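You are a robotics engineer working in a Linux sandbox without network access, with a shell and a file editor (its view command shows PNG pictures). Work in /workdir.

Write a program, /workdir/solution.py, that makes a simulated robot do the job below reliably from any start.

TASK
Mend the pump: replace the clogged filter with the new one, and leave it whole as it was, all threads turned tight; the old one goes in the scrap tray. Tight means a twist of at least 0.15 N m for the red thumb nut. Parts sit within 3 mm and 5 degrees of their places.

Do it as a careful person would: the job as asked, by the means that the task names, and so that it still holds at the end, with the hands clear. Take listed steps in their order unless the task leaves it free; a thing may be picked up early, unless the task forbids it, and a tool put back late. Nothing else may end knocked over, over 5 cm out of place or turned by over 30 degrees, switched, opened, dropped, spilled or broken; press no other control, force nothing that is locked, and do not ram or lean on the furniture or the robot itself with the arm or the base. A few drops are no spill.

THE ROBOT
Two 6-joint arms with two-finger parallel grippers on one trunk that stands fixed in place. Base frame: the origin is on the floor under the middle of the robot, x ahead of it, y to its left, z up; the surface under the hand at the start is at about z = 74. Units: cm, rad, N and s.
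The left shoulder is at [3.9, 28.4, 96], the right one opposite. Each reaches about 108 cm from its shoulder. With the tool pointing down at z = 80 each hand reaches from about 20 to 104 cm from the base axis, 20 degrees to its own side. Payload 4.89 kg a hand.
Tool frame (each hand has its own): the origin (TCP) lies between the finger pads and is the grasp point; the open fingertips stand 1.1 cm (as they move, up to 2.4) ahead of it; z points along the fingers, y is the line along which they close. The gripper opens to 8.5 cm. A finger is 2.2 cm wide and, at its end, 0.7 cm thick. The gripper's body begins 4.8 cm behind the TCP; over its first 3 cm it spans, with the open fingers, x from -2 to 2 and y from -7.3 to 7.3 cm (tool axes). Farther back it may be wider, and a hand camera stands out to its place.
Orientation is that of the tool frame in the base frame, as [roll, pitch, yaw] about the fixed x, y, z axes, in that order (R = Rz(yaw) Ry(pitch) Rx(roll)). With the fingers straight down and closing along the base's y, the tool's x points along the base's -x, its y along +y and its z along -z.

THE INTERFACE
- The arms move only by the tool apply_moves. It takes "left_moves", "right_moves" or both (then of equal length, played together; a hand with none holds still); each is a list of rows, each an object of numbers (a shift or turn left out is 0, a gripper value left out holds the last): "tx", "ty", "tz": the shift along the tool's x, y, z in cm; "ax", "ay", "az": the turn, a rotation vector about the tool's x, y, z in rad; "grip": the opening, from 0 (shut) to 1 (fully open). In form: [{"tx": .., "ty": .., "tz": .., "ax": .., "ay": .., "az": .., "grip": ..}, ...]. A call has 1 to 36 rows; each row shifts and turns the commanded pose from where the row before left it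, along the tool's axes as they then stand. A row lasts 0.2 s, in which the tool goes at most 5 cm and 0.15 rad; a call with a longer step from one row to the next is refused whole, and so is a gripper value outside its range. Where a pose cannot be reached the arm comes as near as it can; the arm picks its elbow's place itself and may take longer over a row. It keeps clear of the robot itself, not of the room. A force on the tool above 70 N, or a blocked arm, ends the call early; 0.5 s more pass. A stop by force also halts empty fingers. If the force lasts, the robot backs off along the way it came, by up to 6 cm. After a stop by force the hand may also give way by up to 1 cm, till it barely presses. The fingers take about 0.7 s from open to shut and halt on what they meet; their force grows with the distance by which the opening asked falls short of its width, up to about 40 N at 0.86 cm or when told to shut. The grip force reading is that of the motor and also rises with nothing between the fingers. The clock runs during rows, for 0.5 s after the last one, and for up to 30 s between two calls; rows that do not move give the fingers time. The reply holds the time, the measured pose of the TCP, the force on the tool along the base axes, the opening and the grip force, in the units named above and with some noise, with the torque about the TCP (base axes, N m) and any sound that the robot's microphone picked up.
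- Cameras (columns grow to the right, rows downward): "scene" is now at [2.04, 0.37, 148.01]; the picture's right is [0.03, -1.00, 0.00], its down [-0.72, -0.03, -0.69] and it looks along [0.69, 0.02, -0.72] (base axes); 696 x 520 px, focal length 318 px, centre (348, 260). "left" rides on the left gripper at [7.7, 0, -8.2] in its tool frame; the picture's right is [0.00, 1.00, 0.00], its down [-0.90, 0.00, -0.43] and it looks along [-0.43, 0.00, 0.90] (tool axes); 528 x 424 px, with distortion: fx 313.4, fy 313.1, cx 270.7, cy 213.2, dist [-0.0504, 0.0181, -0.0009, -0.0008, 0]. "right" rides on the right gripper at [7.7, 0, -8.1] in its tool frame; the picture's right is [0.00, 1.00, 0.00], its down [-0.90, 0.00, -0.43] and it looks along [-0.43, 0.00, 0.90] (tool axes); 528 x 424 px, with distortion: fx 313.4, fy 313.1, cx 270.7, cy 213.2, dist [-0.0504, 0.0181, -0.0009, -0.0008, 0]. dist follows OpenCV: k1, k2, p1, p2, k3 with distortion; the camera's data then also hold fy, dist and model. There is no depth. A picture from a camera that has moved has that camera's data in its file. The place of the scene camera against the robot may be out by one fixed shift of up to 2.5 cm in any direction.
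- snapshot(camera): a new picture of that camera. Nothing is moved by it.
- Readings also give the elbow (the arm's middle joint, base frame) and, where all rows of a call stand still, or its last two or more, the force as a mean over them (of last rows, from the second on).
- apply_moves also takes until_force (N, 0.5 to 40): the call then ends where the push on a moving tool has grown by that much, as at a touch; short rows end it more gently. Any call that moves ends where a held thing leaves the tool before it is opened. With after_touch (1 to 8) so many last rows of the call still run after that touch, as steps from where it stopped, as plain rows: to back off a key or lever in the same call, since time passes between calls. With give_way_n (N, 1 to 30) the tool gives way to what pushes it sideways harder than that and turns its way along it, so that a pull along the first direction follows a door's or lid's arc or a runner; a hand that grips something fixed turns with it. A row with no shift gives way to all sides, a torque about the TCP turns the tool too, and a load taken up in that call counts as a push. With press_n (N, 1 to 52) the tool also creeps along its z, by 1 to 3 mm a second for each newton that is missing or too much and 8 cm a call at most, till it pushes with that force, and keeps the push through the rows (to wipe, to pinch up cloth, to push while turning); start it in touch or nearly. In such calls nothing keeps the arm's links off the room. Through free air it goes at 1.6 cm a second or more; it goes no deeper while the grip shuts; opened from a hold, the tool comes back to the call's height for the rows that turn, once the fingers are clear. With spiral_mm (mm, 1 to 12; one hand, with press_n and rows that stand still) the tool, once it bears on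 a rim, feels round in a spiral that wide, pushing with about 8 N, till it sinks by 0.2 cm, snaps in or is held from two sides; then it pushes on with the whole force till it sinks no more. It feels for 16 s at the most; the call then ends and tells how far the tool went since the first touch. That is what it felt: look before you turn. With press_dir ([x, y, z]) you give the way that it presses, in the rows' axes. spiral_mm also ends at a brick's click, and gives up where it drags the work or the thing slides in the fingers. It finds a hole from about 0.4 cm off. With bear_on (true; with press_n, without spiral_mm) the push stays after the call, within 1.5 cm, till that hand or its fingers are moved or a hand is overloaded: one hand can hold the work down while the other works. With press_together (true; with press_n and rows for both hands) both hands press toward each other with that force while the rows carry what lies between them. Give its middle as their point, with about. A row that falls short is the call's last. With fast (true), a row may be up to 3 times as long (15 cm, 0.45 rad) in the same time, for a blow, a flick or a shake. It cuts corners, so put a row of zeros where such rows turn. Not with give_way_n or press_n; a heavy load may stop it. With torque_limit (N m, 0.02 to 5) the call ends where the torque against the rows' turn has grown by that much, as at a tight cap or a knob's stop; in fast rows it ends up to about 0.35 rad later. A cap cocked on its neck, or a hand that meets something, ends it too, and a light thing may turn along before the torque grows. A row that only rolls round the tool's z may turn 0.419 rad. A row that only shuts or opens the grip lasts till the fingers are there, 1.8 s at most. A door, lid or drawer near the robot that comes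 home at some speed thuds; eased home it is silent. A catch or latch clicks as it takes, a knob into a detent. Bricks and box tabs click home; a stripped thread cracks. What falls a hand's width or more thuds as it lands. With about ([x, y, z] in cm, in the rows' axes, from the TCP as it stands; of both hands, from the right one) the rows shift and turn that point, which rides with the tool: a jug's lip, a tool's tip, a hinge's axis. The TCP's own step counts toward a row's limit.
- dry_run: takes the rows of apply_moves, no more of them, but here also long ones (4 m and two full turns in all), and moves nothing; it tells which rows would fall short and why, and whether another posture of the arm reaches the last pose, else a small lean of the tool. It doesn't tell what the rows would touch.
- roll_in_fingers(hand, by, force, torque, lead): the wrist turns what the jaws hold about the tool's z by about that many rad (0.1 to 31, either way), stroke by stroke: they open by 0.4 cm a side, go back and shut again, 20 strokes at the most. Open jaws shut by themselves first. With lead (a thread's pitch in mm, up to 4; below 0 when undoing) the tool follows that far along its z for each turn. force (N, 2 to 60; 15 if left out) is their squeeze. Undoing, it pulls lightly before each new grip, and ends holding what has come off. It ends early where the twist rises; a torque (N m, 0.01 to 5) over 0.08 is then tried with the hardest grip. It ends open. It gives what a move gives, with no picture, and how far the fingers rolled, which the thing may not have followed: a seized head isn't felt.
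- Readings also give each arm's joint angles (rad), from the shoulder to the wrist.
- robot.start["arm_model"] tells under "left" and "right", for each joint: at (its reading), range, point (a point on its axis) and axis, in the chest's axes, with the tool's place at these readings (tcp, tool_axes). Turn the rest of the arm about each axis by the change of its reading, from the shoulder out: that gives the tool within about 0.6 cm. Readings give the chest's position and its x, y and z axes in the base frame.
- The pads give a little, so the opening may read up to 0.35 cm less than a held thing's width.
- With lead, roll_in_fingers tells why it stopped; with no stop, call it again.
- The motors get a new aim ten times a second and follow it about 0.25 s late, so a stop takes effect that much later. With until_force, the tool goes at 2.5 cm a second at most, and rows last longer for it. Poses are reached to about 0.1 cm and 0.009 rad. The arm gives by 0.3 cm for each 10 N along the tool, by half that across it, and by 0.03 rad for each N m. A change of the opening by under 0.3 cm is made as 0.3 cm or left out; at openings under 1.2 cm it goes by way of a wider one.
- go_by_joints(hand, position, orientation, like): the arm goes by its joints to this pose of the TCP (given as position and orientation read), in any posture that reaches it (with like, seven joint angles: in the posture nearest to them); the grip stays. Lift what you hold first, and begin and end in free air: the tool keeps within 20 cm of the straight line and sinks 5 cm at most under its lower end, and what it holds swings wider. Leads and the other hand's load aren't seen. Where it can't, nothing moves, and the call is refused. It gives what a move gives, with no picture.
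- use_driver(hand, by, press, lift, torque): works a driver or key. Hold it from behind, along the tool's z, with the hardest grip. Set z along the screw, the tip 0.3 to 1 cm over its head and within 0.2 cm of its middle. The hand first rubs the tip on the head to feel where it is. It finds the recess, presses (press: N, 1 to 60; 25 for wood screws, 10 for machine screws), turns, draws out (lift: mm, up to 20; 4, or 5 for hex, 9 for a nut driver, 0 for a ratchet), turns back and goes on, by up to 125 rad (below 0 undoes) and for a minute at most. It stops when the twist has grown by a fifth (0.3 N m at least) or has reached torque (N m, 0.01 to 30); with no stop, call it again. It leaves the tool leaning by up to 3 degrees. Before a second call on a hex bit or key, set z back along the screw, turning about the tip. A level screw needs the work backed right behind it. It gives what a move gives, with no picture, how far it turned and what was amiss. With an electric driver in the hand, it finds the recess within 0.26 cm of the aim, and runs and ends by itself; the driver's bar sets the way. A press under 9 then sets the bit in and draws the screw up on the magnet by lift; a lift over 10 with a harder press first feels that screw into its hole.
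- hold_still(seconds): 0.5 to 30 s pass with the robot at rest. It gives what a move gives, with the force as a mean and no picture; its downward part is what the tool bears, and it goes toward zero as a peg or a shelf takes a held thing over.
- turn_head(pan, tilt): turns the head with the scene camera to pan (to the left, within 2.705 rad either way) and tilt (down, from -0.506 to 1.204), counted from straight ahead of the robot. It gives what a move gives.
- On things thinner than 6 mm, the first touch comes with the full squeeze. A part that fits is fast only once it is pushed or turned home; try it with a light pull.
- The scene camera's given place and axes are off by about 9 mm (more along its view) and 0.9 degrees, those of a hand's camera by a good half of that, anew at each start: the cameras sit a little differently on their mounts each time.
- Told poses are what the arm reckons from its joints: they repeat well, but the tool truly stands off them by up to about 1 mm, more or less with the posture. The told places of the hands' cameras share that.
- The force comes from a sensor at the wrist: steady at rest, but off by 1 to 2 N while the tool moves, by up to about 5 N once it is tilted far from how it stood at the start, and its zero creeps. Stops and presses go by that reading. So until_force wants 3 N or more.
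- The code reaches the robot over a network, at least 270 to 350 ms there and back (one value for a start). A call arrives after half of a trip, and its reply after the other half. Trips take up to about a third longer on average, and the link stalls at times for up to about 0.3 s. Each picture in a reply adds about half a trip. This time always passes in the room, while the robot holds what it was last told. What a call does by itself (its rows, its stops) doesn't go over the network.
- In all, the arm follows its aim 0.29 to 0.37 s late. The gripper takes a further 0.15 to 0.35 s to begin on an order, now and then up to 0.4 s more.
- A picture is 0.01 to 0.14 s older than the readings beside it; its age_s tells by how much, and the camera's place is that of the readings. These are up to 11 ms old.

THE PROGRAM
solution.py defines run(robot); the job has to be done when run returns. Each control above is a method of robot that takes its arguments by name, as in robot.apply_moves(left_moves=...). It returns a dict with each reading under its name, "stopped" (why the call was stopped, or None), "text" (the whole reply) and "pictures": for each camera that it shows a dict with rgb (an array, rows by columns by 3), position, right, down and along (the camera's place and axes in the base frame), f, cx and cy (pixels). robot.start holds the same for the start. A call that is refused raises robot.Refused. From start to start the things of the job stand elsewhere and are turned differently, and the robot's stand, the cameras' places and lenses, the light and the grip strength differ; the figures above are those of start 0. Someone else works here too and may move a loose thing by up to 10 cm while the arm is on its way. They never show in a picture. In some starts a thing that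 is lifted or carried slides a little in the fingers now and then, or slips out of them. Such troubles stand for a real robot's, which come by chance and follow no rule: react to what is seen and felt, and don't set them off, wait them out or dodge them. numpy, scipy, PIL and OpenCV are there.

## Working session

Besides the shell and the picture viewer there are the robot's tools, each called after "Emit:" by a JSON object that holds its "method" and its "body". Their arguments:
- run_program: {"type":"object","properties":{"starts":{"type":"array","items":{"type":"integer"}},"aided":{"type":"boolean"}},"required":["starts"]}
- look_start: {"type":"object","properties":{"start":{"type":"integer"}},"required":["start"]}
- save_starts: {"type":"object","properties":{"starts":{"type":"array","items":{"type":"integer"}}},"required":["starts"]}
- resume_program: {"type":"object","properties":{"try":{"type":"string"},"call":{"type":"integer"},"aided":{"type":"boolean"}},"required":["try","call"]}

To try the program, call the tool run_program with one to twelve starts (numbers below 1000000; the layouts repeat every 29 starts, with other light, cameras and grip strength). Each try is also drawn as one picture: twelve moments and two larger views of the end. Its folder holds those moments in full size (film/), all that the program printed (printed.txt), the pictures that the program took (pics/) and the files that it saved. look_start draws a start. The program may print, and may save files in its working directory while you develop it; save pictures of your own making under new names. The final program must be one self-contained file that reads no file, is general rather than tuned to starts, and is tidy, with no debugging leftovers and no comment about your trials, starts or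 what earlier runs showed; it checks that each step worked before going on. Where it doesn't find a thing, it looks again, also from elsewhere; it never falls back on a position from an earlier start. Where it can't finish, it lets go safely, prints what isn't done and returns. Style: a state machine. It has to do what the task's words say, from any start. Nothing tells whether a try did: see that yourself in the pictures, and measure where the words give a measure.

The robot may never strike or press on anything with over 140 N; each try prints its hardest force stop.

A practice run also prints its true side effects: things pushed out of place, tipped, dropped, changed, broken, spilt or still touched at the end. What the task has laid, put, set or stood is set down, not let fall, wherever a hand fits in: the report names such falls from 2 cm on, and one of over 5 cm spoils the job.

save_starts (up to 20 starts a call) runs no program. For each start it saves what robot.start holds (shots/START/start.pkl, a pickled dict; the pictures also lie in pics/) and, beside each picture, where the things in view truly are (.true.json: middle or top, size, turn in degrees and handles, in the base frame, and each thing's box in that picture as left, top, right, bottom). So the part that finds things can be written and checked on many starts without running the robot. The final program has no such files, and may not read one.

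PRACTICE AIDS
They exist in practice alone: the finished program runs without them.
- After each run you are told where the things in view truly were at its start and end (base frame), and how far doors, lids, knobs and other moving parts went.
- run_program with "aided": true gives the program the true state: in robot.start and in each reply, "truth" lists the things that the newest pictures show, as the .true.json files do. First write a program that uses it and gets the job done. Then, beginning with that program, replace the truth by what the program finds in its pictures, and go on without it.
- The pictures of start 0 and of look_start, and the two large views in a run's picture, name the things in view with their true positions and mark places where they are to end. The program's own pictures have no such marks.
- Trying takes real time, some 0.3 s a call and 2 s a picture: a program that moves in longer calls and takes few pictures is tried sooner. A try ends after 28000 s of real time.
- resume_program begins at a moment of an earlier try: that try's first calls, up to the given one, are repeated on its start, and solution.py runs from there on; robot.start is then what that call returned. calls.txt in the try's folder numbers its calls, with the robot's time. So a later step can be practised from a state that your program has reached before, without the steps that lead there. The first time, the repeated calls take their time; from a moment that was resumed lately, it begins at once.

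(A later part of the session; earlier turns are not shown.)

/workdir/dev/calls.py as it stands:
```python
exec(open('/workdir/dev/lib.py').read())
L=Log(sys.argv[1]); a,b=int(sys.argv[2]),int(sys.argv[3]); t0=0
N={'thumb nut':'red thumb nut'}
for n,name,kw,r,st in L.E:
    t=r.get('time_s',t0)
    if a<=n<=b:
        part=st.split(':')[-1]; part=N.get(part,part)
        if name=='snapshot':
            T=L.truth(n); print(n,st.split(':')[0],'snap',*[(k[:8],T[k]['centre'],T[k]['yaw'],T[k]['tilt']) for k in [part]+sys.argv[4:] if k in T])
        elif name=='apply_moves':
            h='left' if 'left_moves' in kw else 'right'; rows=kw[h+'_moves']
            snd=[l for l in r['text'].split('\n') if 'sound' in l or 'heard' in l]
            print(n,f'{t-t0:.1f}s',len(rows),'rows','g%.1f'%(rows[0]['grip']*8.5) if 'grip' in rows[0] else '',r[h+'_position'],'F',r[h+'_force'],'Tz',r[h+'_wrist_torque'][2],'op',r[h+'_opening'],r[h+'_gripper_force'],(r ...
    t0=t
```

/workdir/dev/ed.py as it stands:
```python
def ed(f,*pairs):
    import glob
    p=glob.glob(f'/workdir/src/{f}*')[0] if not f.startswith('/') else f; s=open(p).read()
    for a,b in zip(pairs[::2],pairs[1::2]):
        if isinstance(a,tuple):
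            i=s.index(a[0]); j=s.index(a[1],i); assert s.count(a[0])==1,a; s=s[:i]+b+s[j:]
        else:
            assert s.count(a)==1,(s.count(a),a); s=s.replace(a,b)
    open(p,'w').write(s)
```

View /workdir/v/a.png

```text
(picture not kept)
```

```bash
cd /workdir
python3 dev/calls.py 013_start17 105 108; echo; python3 dev/calls.py 013_start2 106 111;  echo; python3 dev/calls.py 013_start2 123 128; echo;  python3 dev/calls.py 013_start2 154 161; echo; python3 dev/calls.py 013_start9 125 129; echo;  python3 dev/calls.py 013_start4 104 107; python3 dev/calls.py 013_start1 89 94; python3 dev/calls.py 013_start1 177 177
```

```text
105 2.9s 6 rows  [75.64, -7.07, 84.47] F [0.0, 0.8, 1.0] Tz 0.01 op 6.48 0.1 
106 2.7s 1 rows g3.6 [75.62, -7.08, 84.45] F [0.2, 0.4, 0.7] Tz -0.01 op 4.31 23.3 in row 1 (right hand): the held thing left the tool; t
107 2.5s 8 rows  [75.62, -7.11, 91.77] F [0.0, 0.9, -0.3] Tz -0.02 op 3.4 0.1 in row 8 (right hand): the held thing left the tool; t
108 1.9s 1 rows  [75.61, -7.1, 91.8] F [0.1, 1.1, -0.2] Tz -0.02 op 3.72 0.0 

106 2.8s 6 rows  [70.59, -1.99, 84.53] F [0.1, 0.0, -0.6] Tz 0.0 op 6.48 0.1 
107 2.3s 1 rows g3.6 [70.58, -2.0, 84.57] F [-0.8, -0.9, 2.7] Tz -0.01 op 3.4 16.4 
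108 0.9s 8 rows  [70.57, -2.01, 85.21] F [-0.5, -0.3, -0.8] Tz 0.0 op 4.16 10.4 in row 1 (right hand): the held thing left the tool; t
109 2.2s 7 rows  [70.52, -1.99, 91.79] F [-0.4, 0.3, -0.7] Tz 0.0 op 3.84 1.6 in row 7 (right hand): the held thing left the tool; t
110 1.2s 1 rows  [70.53, -1.99, 91.8] F [0.1, 0.0, -0.7] Tz 0.0 op 3.6 0.0 
111 carry snap ('clogged ', [70.4, -2.0, 83.0], 94.0, 0)

123 2.7s 4 rows  [64.19, 18.69, 81.0] F [-0.2, -0.4, -0.6] Tz -0.01 op 3.76 4.0 
124 3.4s 15 rows  [64.23, 18.71, 78.03] F [-0.2, -0.3, 0.3] Tz 0.01 op 3.8 4.6 in row 13 (right hand): the force on the tool changed 
125 1.7s 12 rows  [64.23, 18.71, 78.03] F [-0.2, -0.4, 0.6] Tz 0.01 op 3.8 4.9 in row 4 (right hand): the force on the tool changed b
126 1.7s 1 rows g6.4 [64.23, 18.71, 78.04] F [-0.2, 0.0, -0.1] Tz 0.01 op 6.44 0.0 
127 1.7s 4 rows  [64.15, 18.71, 91.78] F [-0.4, 0.0, -0.3] Tz -0.01 op 6.44 0.1 
128 scrap snap ('clogged ', [64.2, 18.8, 76.4], 66.0, 0)

154 1.9s 1 rows  [58.45, -12.79, 79.41] F [0.1, -0.1, -0.1] Tz -0.02 op 6.44 0.1 
155 2.3s 6 rows  [58.45, -12.8, 77.09] F [0.3, 0.2, -0.2] Tz 0.01 op 6.44 0.1 
156 2.4s 1 rows g3.6 [58.44, -12.81, 77.18] F [0.0, -0.8, 0.9] Tz 0.0 op 3.52 3.9 
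157 1.9s 5 rows  [58.42, -12.8, 91.72] F [0.6, 0.5, -0.7] Tz -0.01 op 3.52 2.6 
158 carry snap ('new filt', [58.9, -12.9, 90.6], -59.0, 0)
159 2.3s 2 rows  [64.5, -17.02, 91.76] F [-0.1, 0.1, -0.7] Tz -0.01 op 3.52 2.5 
160 park snap ('new filt', [64.9, -17.1, 90.6], -59.0, 0)
161 2.5s 4 rows  [64.49, -17.0, 79.89] F [0.4, -0.1, 0.1] Tz 0.0 op 3.52 2.7 

125 2.3s 6 rows  [81.85, 15.97, 77.39] F [0.6, -0.4, 0.7] Tz -0.01 op 6.43 0.1 
126 1.8s 1 rows g3.6 [81.85, 15.96, 77.44] F [0.4, -0.1, 1.8] Tz -0.01 op 3.72 2.9 
127 2.0s 5 rows  [81.94, 15.95, 91.64] F [-0.1, 0.5, -0.7] Tz -0.02 op 3.72 2.2 
128 carry snap ('new filt', [81.9, 16.0, 90.2], 125.0, 0)
129 3.7s 4 rows g8.5 [79.22, 1.92, 91.62] F [0.9, 0.2, 0.0] Tz -0.01 op 8.52 0.1  heard: thud

104 2.9s 6 rows  [75.54, -2.0, 84.53] F [-0.2, -0.2, 0.5] Tz 0.0 op 6.48 0.0 
105 2.8s 1 rows g3.6 [75.51, -2.02, 84.54] F [-0.2, -0.5, 0.4] Tz 0.01 op 4.32 20.4 in row 1 (right hand): the held thing left the tool; t
106 2.7s 8 rows  [75.48, -2.02, 91.85] F [-0.1, 0.0, -0.1] Tz -0.02 op 3.77 4.0 
107 carry snap ('clogged ', [75.5, -2.0, 90.3], 91.0, 0)
89 2.6s 5 rows  [70.57, -7.07, 86.92] F [0.4, -0.5, 0.0] Tz 0.03 op 2.92 0.2 
90 1.9s 1 rows g1.1 [70.57, -7.06, 86.92] F [0.3, -0.3, 0.0] Tz 0.03 op 1.58 18.8 
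91 2.7s 5 rows  [70.58, -7.06, 91.9] F [0.4, 0.1, -0.7] Tz -0.01 op 1.58 15.4 
92 carry snap ('metal sc', [70.6, -7.0, 89.3], 90.0, 0)
93 3.0s 5 rows  [62.44, -21.0, 91.88] F [0.7, 0.0, -0.1] Tz 0.0 op 0.97 0.1 in row 5 (right hand): the held thing left the tool; t heard: thud
94 1.9s 1 rows  [62.45, -20.99, 91.88] F [0.3, 0.2, -0.2] Tz 0.0 op 1.01 0.0 
177 fetch snap ('metal sc', [52.9, -37.5, 74.6], 88.0, 180)
```

```bash
cd /workdir && ls && wc -l src/* && cat mk.sh
```

```text
dev
exp
mk.sh
pics
runs
shots
solution.py
src
start0
v
  140 src/00_head.py
  130 src/10_view.py
  224 src/20_round.py
  121 src/30_room.py
  156 src/40_arm.py
  622 src/50_mender.py
 1393 total
#!/bin/sh
cd /workdir; if [ "$1" = final ]; then cat src/*.py > solution.py; else cat src/*.py dev/wrap.py > solution.py; fi; python3 -c "import solution"
```

```bash
cd /workdir && cat src/00_head.py src/10_view.py src/20_round.py
```

```text
"""Mend the bath pump: swap its clogged filter for the new one.

On the pump's upright rod lie, from the bottom, the filter, the metal screen, the strainer cage and
the red thumb nut. The program takes them off, parks the three that are kept on the board, sets the
clogged filter into the scrap tray, threads the new filter and the kept parts back on and tightens
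the nut. It is a state machine (class Mender): each state checks its result and names the next one.
Lengths are in cm, in the base frame.
"""
from collections import Counter
from contextlib import suppress
from copy import copy
from dataclasses import dataclass, replace
from functools import cached_property, lru_cache
from itertools import product

import cv2
import numpy as np
from scipy.ndimage import gaussian_filter1d, map_coordinates, maximum_filter
from scipy.optimize import least_squares, minimize
from scipy.spatial import cKDTree
from scipy.spatial.transform import Rotation


# ---------------------------------------------------------------- the things of the job

@dataclass(frozen=True)
class Part:
    """A round part. Its place is the middle of its upper face; heights count from its foot."""
    name: str
    colour: str
    radius: float
    face: float           # height of the upper face
    height: float
    seat: float           # height of its foot above the board when it sits in the pump
    rings: tuple = ()     # further circles that show on it: radius and height above the face
    lobes: float = 0.0    # how far its ten lobes stand out from the mean radius
    holes: float = 0.0    # the width of the small holes in its face
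    width: float = 0.0    # across the place where it is gripped
    squeeze: float = 0.0  # how much narrower the fingers are asked to be
    tips: float = 0.0     # height of the fingertips in the grip
    bore: float = 0.0     # height at which the rod enters its bore
    soft: bool = False
    squash: tuple = (0.0, 0.0, 0.0)  # which way, and by what share, a grip has flattened it

    @property
    def opening(self):
        """How wide the fingers are when they go down round it."""
        return 1.1 * self.width + 1.2

    @property
    def hover_height(self):
        """Of the TCP above the face, with the open fingertips a centimetre over the part."""
        return self.height - self.face + 1.0 + tip_lead(self.opening)

    @property
    def grip_height(self):
        """Of the TCP above the face, in the grip."""
        return self.tips - self.face + tip_lead(self.width - self.soft * self.squeeze)


NUT = Part("thumb nut", "red", 1.38, 1.4, 1.4, 10.7, rings=((0.28, -0.12),), lobes=0.07,
           width=2.95, squeeze=0.5, tips=0.35)
CAGE = Part("strainer cage", "plain", 2.89, 3.7, 3.7, 7.0, rings=((0.36, 0.0),),
            width=5.85, squeeze=0.45, tips=1.5, bore=3.4)
SCREEN = Part("metal screen", "metal", 2.38, 0.15, 1.15, 9.2, rings=((0.76, 1.0), (0.36, 1.0)),
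              holes=0.3, width=1.55, squeeze=0.5, tips=0.4)
OLD = Part("clogged filter", "brown", 2.35, 2.2, 2.2, 7.0, rings=((0.37, -0.17),),
           width=4.75, squeeze=1.1, tips=0.45, soft=True)
NEW = replace(OLD, name="new filter", colour="yellow")
PLATE = Part("intake plate", "metal", 2.97, 0.5, 0.5, 6.5)
WHOLE = (NEW, SCREEN, CAGE, NUT)

TABLE = 74.0          # roughly; the true height is felt for
ROD_TOP = 11.8        # above the board
NUT_TRAVEL = 0.6      # from its seat to where the thread lets go
NUT_SINKS = ROD_TOP - NUT.seat - NUT_TRAVEL
STRAY = 12.0          # how far from its last place a thing is looked for first
BOARD_THICK = 0.9
TRAY_SIDE, TRAY_RIM, TRAY_FLOOR = 11.0, 2.2, 0.4
PITCH = 0.1

UP = np.array([0.0, 0.0, 1.0])
DOWN = np.diag([-1.0, 1.0, -1.0])


def turned(vector):
    return Rotation.from_rotvec(vector).as_matrix()


def upright(yaw):
    """The tool's axes with the fingers straight down."""
    return turned(yaw * UP) @ DOWN


def unit(vector):
    return vector / np.linalg.norm(vector, axis=-1, keepdims=True)


def at_height(point, z):
    return np.array([point[0], point[1], z])


def apart(a, b):
    """The level distance between two places."""
    return float(np.hypot(a[0] - b[0], a[1] - b[1]))


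def spokes(count):
    """Level unit vectors, evenly round."""
    angles = np.arange(count) * 2 * np.pi / count
    return np.stack([np.cos(angles), np.sin(angles), np.zeros(count)], axis=1)


def level_grid(middle, reach, cell):
    """A square of level points about middle, indexed [x, y]."""
    steps = np.arange(-round(reach / cell), round(reach / cell) + 1) * cell
    x, y = np.meshgrid(steps, steps, indexing="ij")
    return np.asarray(middle) + np.stack([x, y, np.zeros_like(x)], axis=-1)


def drum(top, radius, height):
    """Points on the wall of an upright cylinder."""
    return np.concatenate([top - drop * UP + radius * spokes(32) for drop in np.linspace(0, height, int(height) + 2)])


def tip_lead(opening):
    """How far the fingertips stand ahead of the TCP; the fingers swing on links 5.7 cm long."""
    return np.sqrt(5.715 ** 2 - (opening / 2 - 0.6) ** 2) - 3.295


def finger_boxes(opening):
    """The fingers and their links as boxes in the tool's frame, each given by two opposite corners."""
    tip, pad = tip_lead(opening), opening / 2
    one = np.array([[[-1.15, pad, tip - 3.8], [1.15, pad + 0.8, tip]],
                    [[-1.15, pad, tip - 4.5], [1.15, pad + 1.5, tip - 1.2]],
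                    [[-1.9, pad + 0.4, -4.8], [1.9, pad + 3.2, tip - 3.8]],
                    [[-1.9, 1.0, -5.2], [1.9, 7.3, -4.2]]])
    return np.concatenate([one, one * [1, -1, 1]])


# ---------------------------------------------------------------- pictures

def read(image, pixels):
    """The values of an image between its pixels; 0 outside it."""
    if image.ndim == 3:
        return np.stack([read(image[..., c], pixels) for c in range(image.shape[2])], axis=-1)
    return map_coordinates(image, [pixels[..., 1], pixels[..., 0]], order=1)


class View:
    """A picture with its camera. mount_error (a turn and a shift, in the camera's axes) is shared
    by all pictures of one camera, so that a calibration holds for the earlier ones too."""

    def __init__(self, picture, mount_error):
        self.rgb = np.asarray(picture["rgb"], np.float32)
        self.focal = np.array([picture["f"], picture.get("fy", picture["f"])], float)
        self.centre = np.array([picture["cx"], picture["cy"]], float)
        self.dist = np.array(picture.get("dist", np.zeros(5)), float)
        self.told_place = np.array(picture["position"], float)
        axes = np.column_stack([picture[key] for key in ("right", "down", "along")])
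        self.told_axes = Rotation.from_matrix(axes).as_matrix()
        self.mount_error = mount_error
        self.tool = None
        self.clear = np.ones(self.rgb.shape[:2], np.float32)
        self.masks = {}

    @cached_property
    def edges(self):
        """The colour gradient's three products, for each pixel."""
        shades = cv2.GaussianBlur(np.log(self.rgb + 30), (0, 0), 1.0)
        across, down = (cv2.Sobel(shades, -1, a, 1 - a) / 8 for a in (1, 0))
        return np.stack([(across * across).sum(2), (across * down).sum(2), (down * down).sum(2)], axis=-1)

    def hide_fingers(self, place, axes, opening):
        """Note the pose of the hand that took the picture and blank out its fingers."""
        self.tool = (place, axes)
        for box in finger_boxes(opening):
            self.hide(place + np.array(list(product(*box.T))) @ axes.T)

    def hide(self, points):
        """Blank out a convex body, given by points on it."""
        ahead = points[(points - self.place) @ self.axes[:, 2] > 0.5]
        if len(ahead) > 2:
            cv2.fillConvexPoly(self.clear, cv2.convexHull(self.project(ahead).astype(np.int32)), 0.0)

    def without(self, bodies):
        """A copy in which those bodies are blanked out."""
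        other = copy(self)
        other.clear = self.clear.copy()
        for points in bodies:
            other.hide(points)
        return other

    def plugged(self, width, place):
        """A copy without dark holes of that width at place, whose row could be taken for a rim."""
        if not width:
            return self
        size = 2 * int(0.7 * width / self.pixel_size(place)) + 3
        other = copy(self)
        other.rgb = cv2.morphologyEx(self.rgb, cv2.MORPH_CLOSE, cv2.getStructuringElement(cv2.MORPH_ELLIPSE, (size, size)))
        vars(other).pop("edges", None)
        return other

    @property
    def place(self):
        return self.told_place + self.told_axes @ self.mount_error[3:]

    @property
    def axes(self):
        return self.told_axes @ turned(self.mount_error[:3])

    def project(self, points):
        """The pixels of points; those behind or far beside the camera land outside the picture."""
        local = (points - self.place) @ self.axes
        depth = np.maximum(local[..., 2], 1e-3)
        x, y = np.clip(local[..., 0] / depth, -2, 2), np.clip(local[..., 1] / depth, -2, 2)
        k1, k2, p1, p2, k3 = self.dist
        r2 = x * x + y * y
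        gain = 1 + r2 * (k1 + r2 * (k2 + r2 * k3))
        u = x * gain + 2 * p1 * x * y + p2 * (r2 + 2 * x * x)
        v = y * gain + 2 * p2 * x * y + p1 * (r2 + 2 * y * y)
        return np.stack([u, v], axis=-1) * self.focal + self.centre

    def rays(self, pixels):
        flat = (np.reshape(pixels, (-1, 1, 2)) - self.centre) / self.focal
        flat = cv2.undistortPoints(flat, np.eye(3), self.dist)[:, 0]
        return np.column_stack([flat, np.ones(len(flat))]) @ self.axes.T

    def on_plane(self, pixels, point, normal=UP):
        """Where the rays of pixels meet a plane."""
        rays = self.rays(pixels)
        return self.place + rays * ((point - self.place) @ normal / (rays @ normal))[:, None]

    def pixel_size(self, point):
        return float(np.linalg.norm(point - self.place) / self.focal[0])

    def sample(self, image, points):
        return read(image, self.project(points))

    def shows(self, points):
        return self.sample(self.clear, points) > 0.99

    def mask(self, colour):
        """1 where the picture has that colour, else 0."""
        if not self.masks:
            hsv = cv2.cvtColor(cv2.GaussianBlur(self.rgb, (0, 0), 0.8) / 255, cv2.COLOR_RGB2HSV)
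            hue, value = hsv[..., 0], hsv[..., 2]
            vivid = hsv[..., 1] * value / (value + 0.08)
            self.masks.update({
                "red": ((hue < 15) | (hue > 335)) & (vivid > 0.16),
                "brown": (hue > 15) & (hue < 62) & (vivid > 0.12) & (value < 0.75) | (value < 0.1),
                "yellow": (hue > 42) & (hue < 90) & (vivid > 0.16) & (value > 0.3),
                "teal": (hue > 140) & (hue < 204) & (vivid > 0.08),
                "blue": (hue > 204) & (hue < 250) & (vivid > 0.35),
                "plain": vivid < 0.2,
                "metal": vivid < 0.3,
                "dark": value < 0.25,
                "vivid": vivid,
            })
        return self.masks[colour].astype(np.float32)

    def coloured(self, colour, points):
        """For each point, 1 if it is seen in that colour."""
        return self.sample(self.mask(colour) * self.clear, points)

    def share(self, colour, points):
        """What share of the points in view has that colour."""
        return self.coloured(colour, points).sum() / max(self.sample(self.clear, points).sum(), 1)


# ---------------------------------------------------------------- finding round parts
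# A part's pose is six numbers: x, y, z, the x and y of its axis, and the turn of its lobes.

LEVEL, SHIFTED, FREE = (0, 1), (0, 1, 2), (0, 1, 2, 3, 4)
TOP_RIM, FOOT_RIM, RING = range(3)
FINE = 150  # points on a rim in a fit


@dataclass
class Sighting:
    pose: np.ndarray
    support: float        # the share of the outline in view that lies on an edge
    in_view: float        # the share of the outline that is in view
    colour: float         # the share of the face that has the part's colour
    edge: np.ndarray      # for each point of the outline the edge's pixel,
    across: np.ndarray    # the direction across the edge
    good: np.ndarray      # and whether the two agree

    @property
    def place(self):
        return self.pose[:3].copy()

    @property
    def axis(self):
        return unit(np.array([self.pose[3], self.pose[4], 1.0]))

    @property
    def tilt(self):
        return float(np.arccos(self.axis[2]))

    @property
    def sure(self):
        return self.support > 0.55 and self.in_view > 0.35 and self.colour > 0.55


@lru_cache(maxsize=None)
def outline(part, count):
    """Points on a part's circles, as rows of angle, radius, height, lobe depth and kind."""
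    circles = [(count, part.radius, 0.0, part.lobes, TOP_RIM)]
    if part.face > 1:
        circles.append((count, part.radius, -part.face, part.lobes, FOOT_RIM))
    circles += [(count // 5, radius, rise, 0.0, RING) for radius, rise in part.rings]
    return np.array([(2 * np.pi * i / n, *rest) for n, *rest in circles for i in range(n)]).T


def outline_points(part, poses, count, advance=0.0):
    """The outline's points at these poses, and the directions outward from the axis."""
    angles, radii, rises, lobes, _ = outline(part, count)
    angles, poses = angles + advance, np.asarray(poses, float)[..., None, :]
    axis = unit(np.concatenate([poses[..., 3:5], np.ones_like(poses[..., :1])], axis=-1))
    first = unit(np.cross([0.0, 1.0, 0.0], axis))
    outward = first * np.cos(angles)[:, None] + np.cross(axis, first) * np.sin(angles)[:, None]
    reach = outward * (radii + lobes * np.cos(10 * (angles - poses[..., 5])))[..., None]
    if any(part.squash):
        reach -= (reach @ unit(np.array(part.squash)))[..., None] * part.squash
    return poses[..., :3] + reach + axis * rises[:, None], outward


def outline_pixels(view, part, poses, count):
    """The outline in the picture, the directions across it, and which points face the camera."""
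    points, outward = outline_points(part, poses, count)
    pixels = view.project(points)
    along = unit(view.project(outline_points(part, poses, count, 0.01)[0]) - pixels + 1e-12)
    return pixels, along[..., ::-1] * [1, -1], ((view.place - points) * outward).sum(axis=-1) > 0


def outline_scores(view, part, poses):
    """For each pose, how well the picture's edges follow the outline."""
    count, scores, edges = 45 if part.lobes else 30, [], view.edges * view.clear[..., None]
    kinds = outline(part, count)[4]
    for some in np.array_split(poses, len(poses) // 3000 + 1):
        pixels, across, facing = outline_pixels(view, part, some, count)
        xx, xy, yy = np.moveaxis(read(edges, pixels), -1, 0)
        u, v = np.moveaxis(across, -1, 0)
        crossing = xx * u * u + 2 * xy * u * v + yy * v * v
        edge = np.maximum(np.sqrt(abs(crossing)) - 2 * np.sqrt(abs(xx + yy - crossing)), 0)
        scores.append(np.average(edge / (edge + 0.06), axis=1, weights=facing | (kinds != FOOT_RIM)))
    return np.concatenate(scores)


def nearest_edges(view, pixels, across, spread):
    """The edge next to each pixel, searched along across, and whether there is one."""
    steps = np.arange(-5, 5.01, 0.25)
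    lines = pixels[:, None] + across[:, None] * steps[:, None]
    colours = read(view.rgb, lines)
    slope = np.linalg.norm(gaussian_filter1d(colours, 2.5, axis=1, order=1, mode="nearest"), axis=2) * 4
    peaks = (slope[:, 1:-1] >= slope[:, :-2]) & (slope[:, 1:-1] > slope[:, 2:])
    best = np.argmax(peaks * np.sqrt(slope[:, 1:-1]) * np.exp(-0.5 * (steps[1:-1] / spread) ** 2), axis=1) + 1
    rows = np.arange(len(pixels))
    before, top, after = slope[rows, best - 1], slope[rows, best], slope[rows, best + 1]
    offset = steps[best] + 0.25 * np.clip(0.5 * (before - after) / (before - 2 * top + after - 1e-9), -0.5, 0.5)
    in_view = read(view.clear, lines[:, 14:27]).min(axis=1) > 0.99
    strong = top > 1.5 + 0.015 * colours[rows, best].mean(axis=1)
    return pixels + across * offset[:, None], in_view & strong & peaks[rows, best - 1], in_view


def fit_outline(view, part, pose, free=LEVEL):
    """Settle a nearly right pose on the picture's edges, changing only the numbers named in free."""
    pose, free = np.array(pose, float), list(free) + ([5] if part.lobes else [])
    kinds = outline(part, FINE)[4]

    def misfit(values):
        pose[free] = values
        return ((view.project(outline_points(part, pose, FINE)[0]) - edge) * across).sum(axis=1)

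    for spread in (2.5, 1.5, 1.2):
        pixels, across, facing = outline_pixels(view, part, pose, FINE)
        edge, found, in_view = nearest_edges(view, pixels, across, spread)
        found &= facing | (kinds != FOOT_RIM)
        start = pose[free].copy()
        step = least_squares(lambda change: np.append(misfit(start + change) * found, change),
                             np.zeros(len(free)), loss="cauchy", f_scale=0.4, x_scale=0.05, max_nfev=15).x
        good = found & (abs(misfit(start + step)) < 1.0)
    # The near half of the top rim lies between two faces of one colour and need not show.
    expected = np.choose(kinds.astype(int), [good | ~facing, facing, True])
    rim = outline_points(part, pose, 30)[0][:30] - pose[:3]
    face = pose[:3] + np.concatenate([rim * scale for scale in (0.55, 0.7, 0.85)])
    colour = view.share(part.colour, face)
    return Sighting(pose, good.sum() / max((in_view & expected).sum(), 1), in_view[expected].mean(), colour,
                    edge, across, good)


def best_fits(view, part, poses, free, most=4):
    """Fits that start from the likeliest of many poses, the best first."""
    if part.lobes:
        poses = np.concatenate([poses + [0, 0, 0, 0, 0, turn] for turn in np.arange(4) * np.pi / 20])
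    scores, fits = outline_scores(view, part, poses), []
    floor = max(0.1, 0.6 * scores.max())
    while len(fits) < most and scores.max() > floor:
        best = poses[np.argmax(scores)]
        fits.append(fit_outline(view, part, best, free))
        scores[np.linalg.norm((poses - best)[:, :5] * [1, 1, 1, 3, 3], axis=1) < 0.5] = 0
    merit = [fit.support + outline_scores(view, part, fit.pose[None])[0] for fit in fits]
    return [fits[i] for i in np.argsort(merit)[::-1]]


def level_fits(view, part, middle, reach, free=LEVEL, least_colour=0.5):
    """Fits of the part lying level within reach of middle, its face at the height of middle."""
    cell = float(np.clip(1.2 * view.pixel_size(middle), reach / 200, 0.25))
    grid = level_grid(middle, reach + part.radius, cell)
    distance = np.linalg.norm(level_grid(np.zeros(3), part.radius, cell), axis=-1) / part.radius
    ring = ((distance > 0.45) & (distance < 0.9)).astype(np.float32)
    coloured = cv2.filter2D(view.coloured(part.colour, grid), -1, ring / ring.sum())
    shown = cv2.filter2D(view.shows(grid).astype(np.float32), -1, ring / ring.sum())
    places = grid[(coloured > least_colour * shown) & (shown > 0.3)
                  & (np.linalg.norm(grid - middle, axis=-1) <= reach)]
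    if not len(places):
        return []
    return best_fits(view.plugged(part.holes, middle), part, np.column_stack([places, np.zeros_like(places)]), free)


def locate(view, part, middle, reach, free=LEVEL):
    """The part within reach of middle, or None."""
    return next((fit for fit in level_fits(view, part, middle, reach, free) if fit.sure), None)


def find_nut(view, z):
    """Roughly where the nut sits on the whole pump: red on a plain disc, with the board round it."""
    count, _, stats, middles = cv2.connectedComponentsWithStats((view.mask("red") * view.clear).astype(np.uint8))
    best, best_score = None, 0.0
    for blob in range(1, count):
        if view.rays(middles[blob])[0, 2] > -0.2:
            continue
        place = view.on_plane(middles[blob], z * UP)[0]
        depth = (place - view.place) @ view.axes[:, 2]
        area = stats[blob, cv2.CC_STAT_AREA] * (depth / view.focal[0]) ** 2
        if not (2.5 < area < 22 and 30 < np.hypot(*place[:2]) < 110):
            continue
        cage = view.coloured("plain", place - NUT.height * UP + 2.3 * spokes(24)).mean()
        body = max(view.coloured("blue", place - drop * UP + 2.7 * spokes(24)).mean() for drop in (6, 7.5, 9))
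        board = view.coloured("teal", place - 12 * UP + 10 * spokes(24)).mean()
        if cage > 0.4 and board > 0.15 and cage + body + board > best_score:
            best, best_score = place, cage + body + board
    return best


def calibrate(views, place):
    """Fit a hand camera's mount error, and the middle of the cage's top, to views of the whole pump
    from several sides. Returns that place, or None if the views do not agree. How high the camera
    sits on an upright tool cannot be told in this way and is left as it is."""
    mount, place = views[0].mount_error, np.array(place, float)
    upward = UP @ views[0].told_axes
    height, spread = upward @ mount[3:], np.array([0.008] * 3 + [0.4] * 3 + [0.001])

    def misfit(values):
        mount[:] = values[:6]
        errors = [np.append(mount, upward @ mount[3:] - height) / spread * 0.4] * 10
        for view, part, rise, fit in fits:
            points = outline_points(part, np.append(values[6:] + rise * UP, fit.pose[3:]), FINE)[0]
            error = ((view.project(points) - fit.edge) * fit.across).sum(axis=1)[fit.good]
            errors.append(error - 0.8 * error.mean())  # blur and glare swell an outline all round
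        return np.concatenate(errors)

    for first in (True, False):
        fits = []
        for view in views:
            guess = find_nut(view, place[2] + 1.0) if first else place
            for part, rise in ((replace(CAGE, rings=(), face=0.0), 0.0), (NUT, NUT.face)):
                if guess is not None:
                    fit = locate(view, part, at_height(guess, place[2] + rise), 0.8 if first else 0.2, SHIFTED)
                    fits += [(view, part, rise, fit)] if fit else []
        if len({id(entry[0]) for entry in fits}) < max(2, len(views) - 2):
            return None
        result = least_squares(misfit, np.append(mount, place), loss="soft_l1", f_scale=0.5, x_scale="jac")
        errors, place = misfit(result.x), result.x[6:]
    return place if np.median(abs(errors)) < 0.6 else None


def find_held(view, part):
    """The part between the fingers, where it can have slid along the pads or swung, or None."""
    place, axes = view.tool
    ahead = part.grip_height
    slides = [(x, y, ahead + z, swing) for x in np.arange(-0.9, 0.91, 0.1) for y in (-0.08, 0.08)
              for z in np.arange(-0.6, 1.21, 0.3) for swing in np.arange(-0.36, 0.37, 0.09)]
    slides = np.array(slides)
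    normals = np.outer(np.sin(slides[:, 3]), axes[:, 0]) - np.outer(np.cos(slides[:, 3]), axes[:, 2])
    poses = np.column_stack([place + slides[:, :3] @ axes.T, normals[:, :2] / normals[:, 2:], 0 * slides[:, 0]])
    for fit in best_fits(view.plugged(part.holes, poses[0, :3]), part, poses, FREE):
        x, y, z = (fit.place - place) @ axes
        if fit.sure and abs(x) < 1.5 and abs(y) < 0.6 and abs(z - ahead) < 1.8:
            return fit
    return None
```

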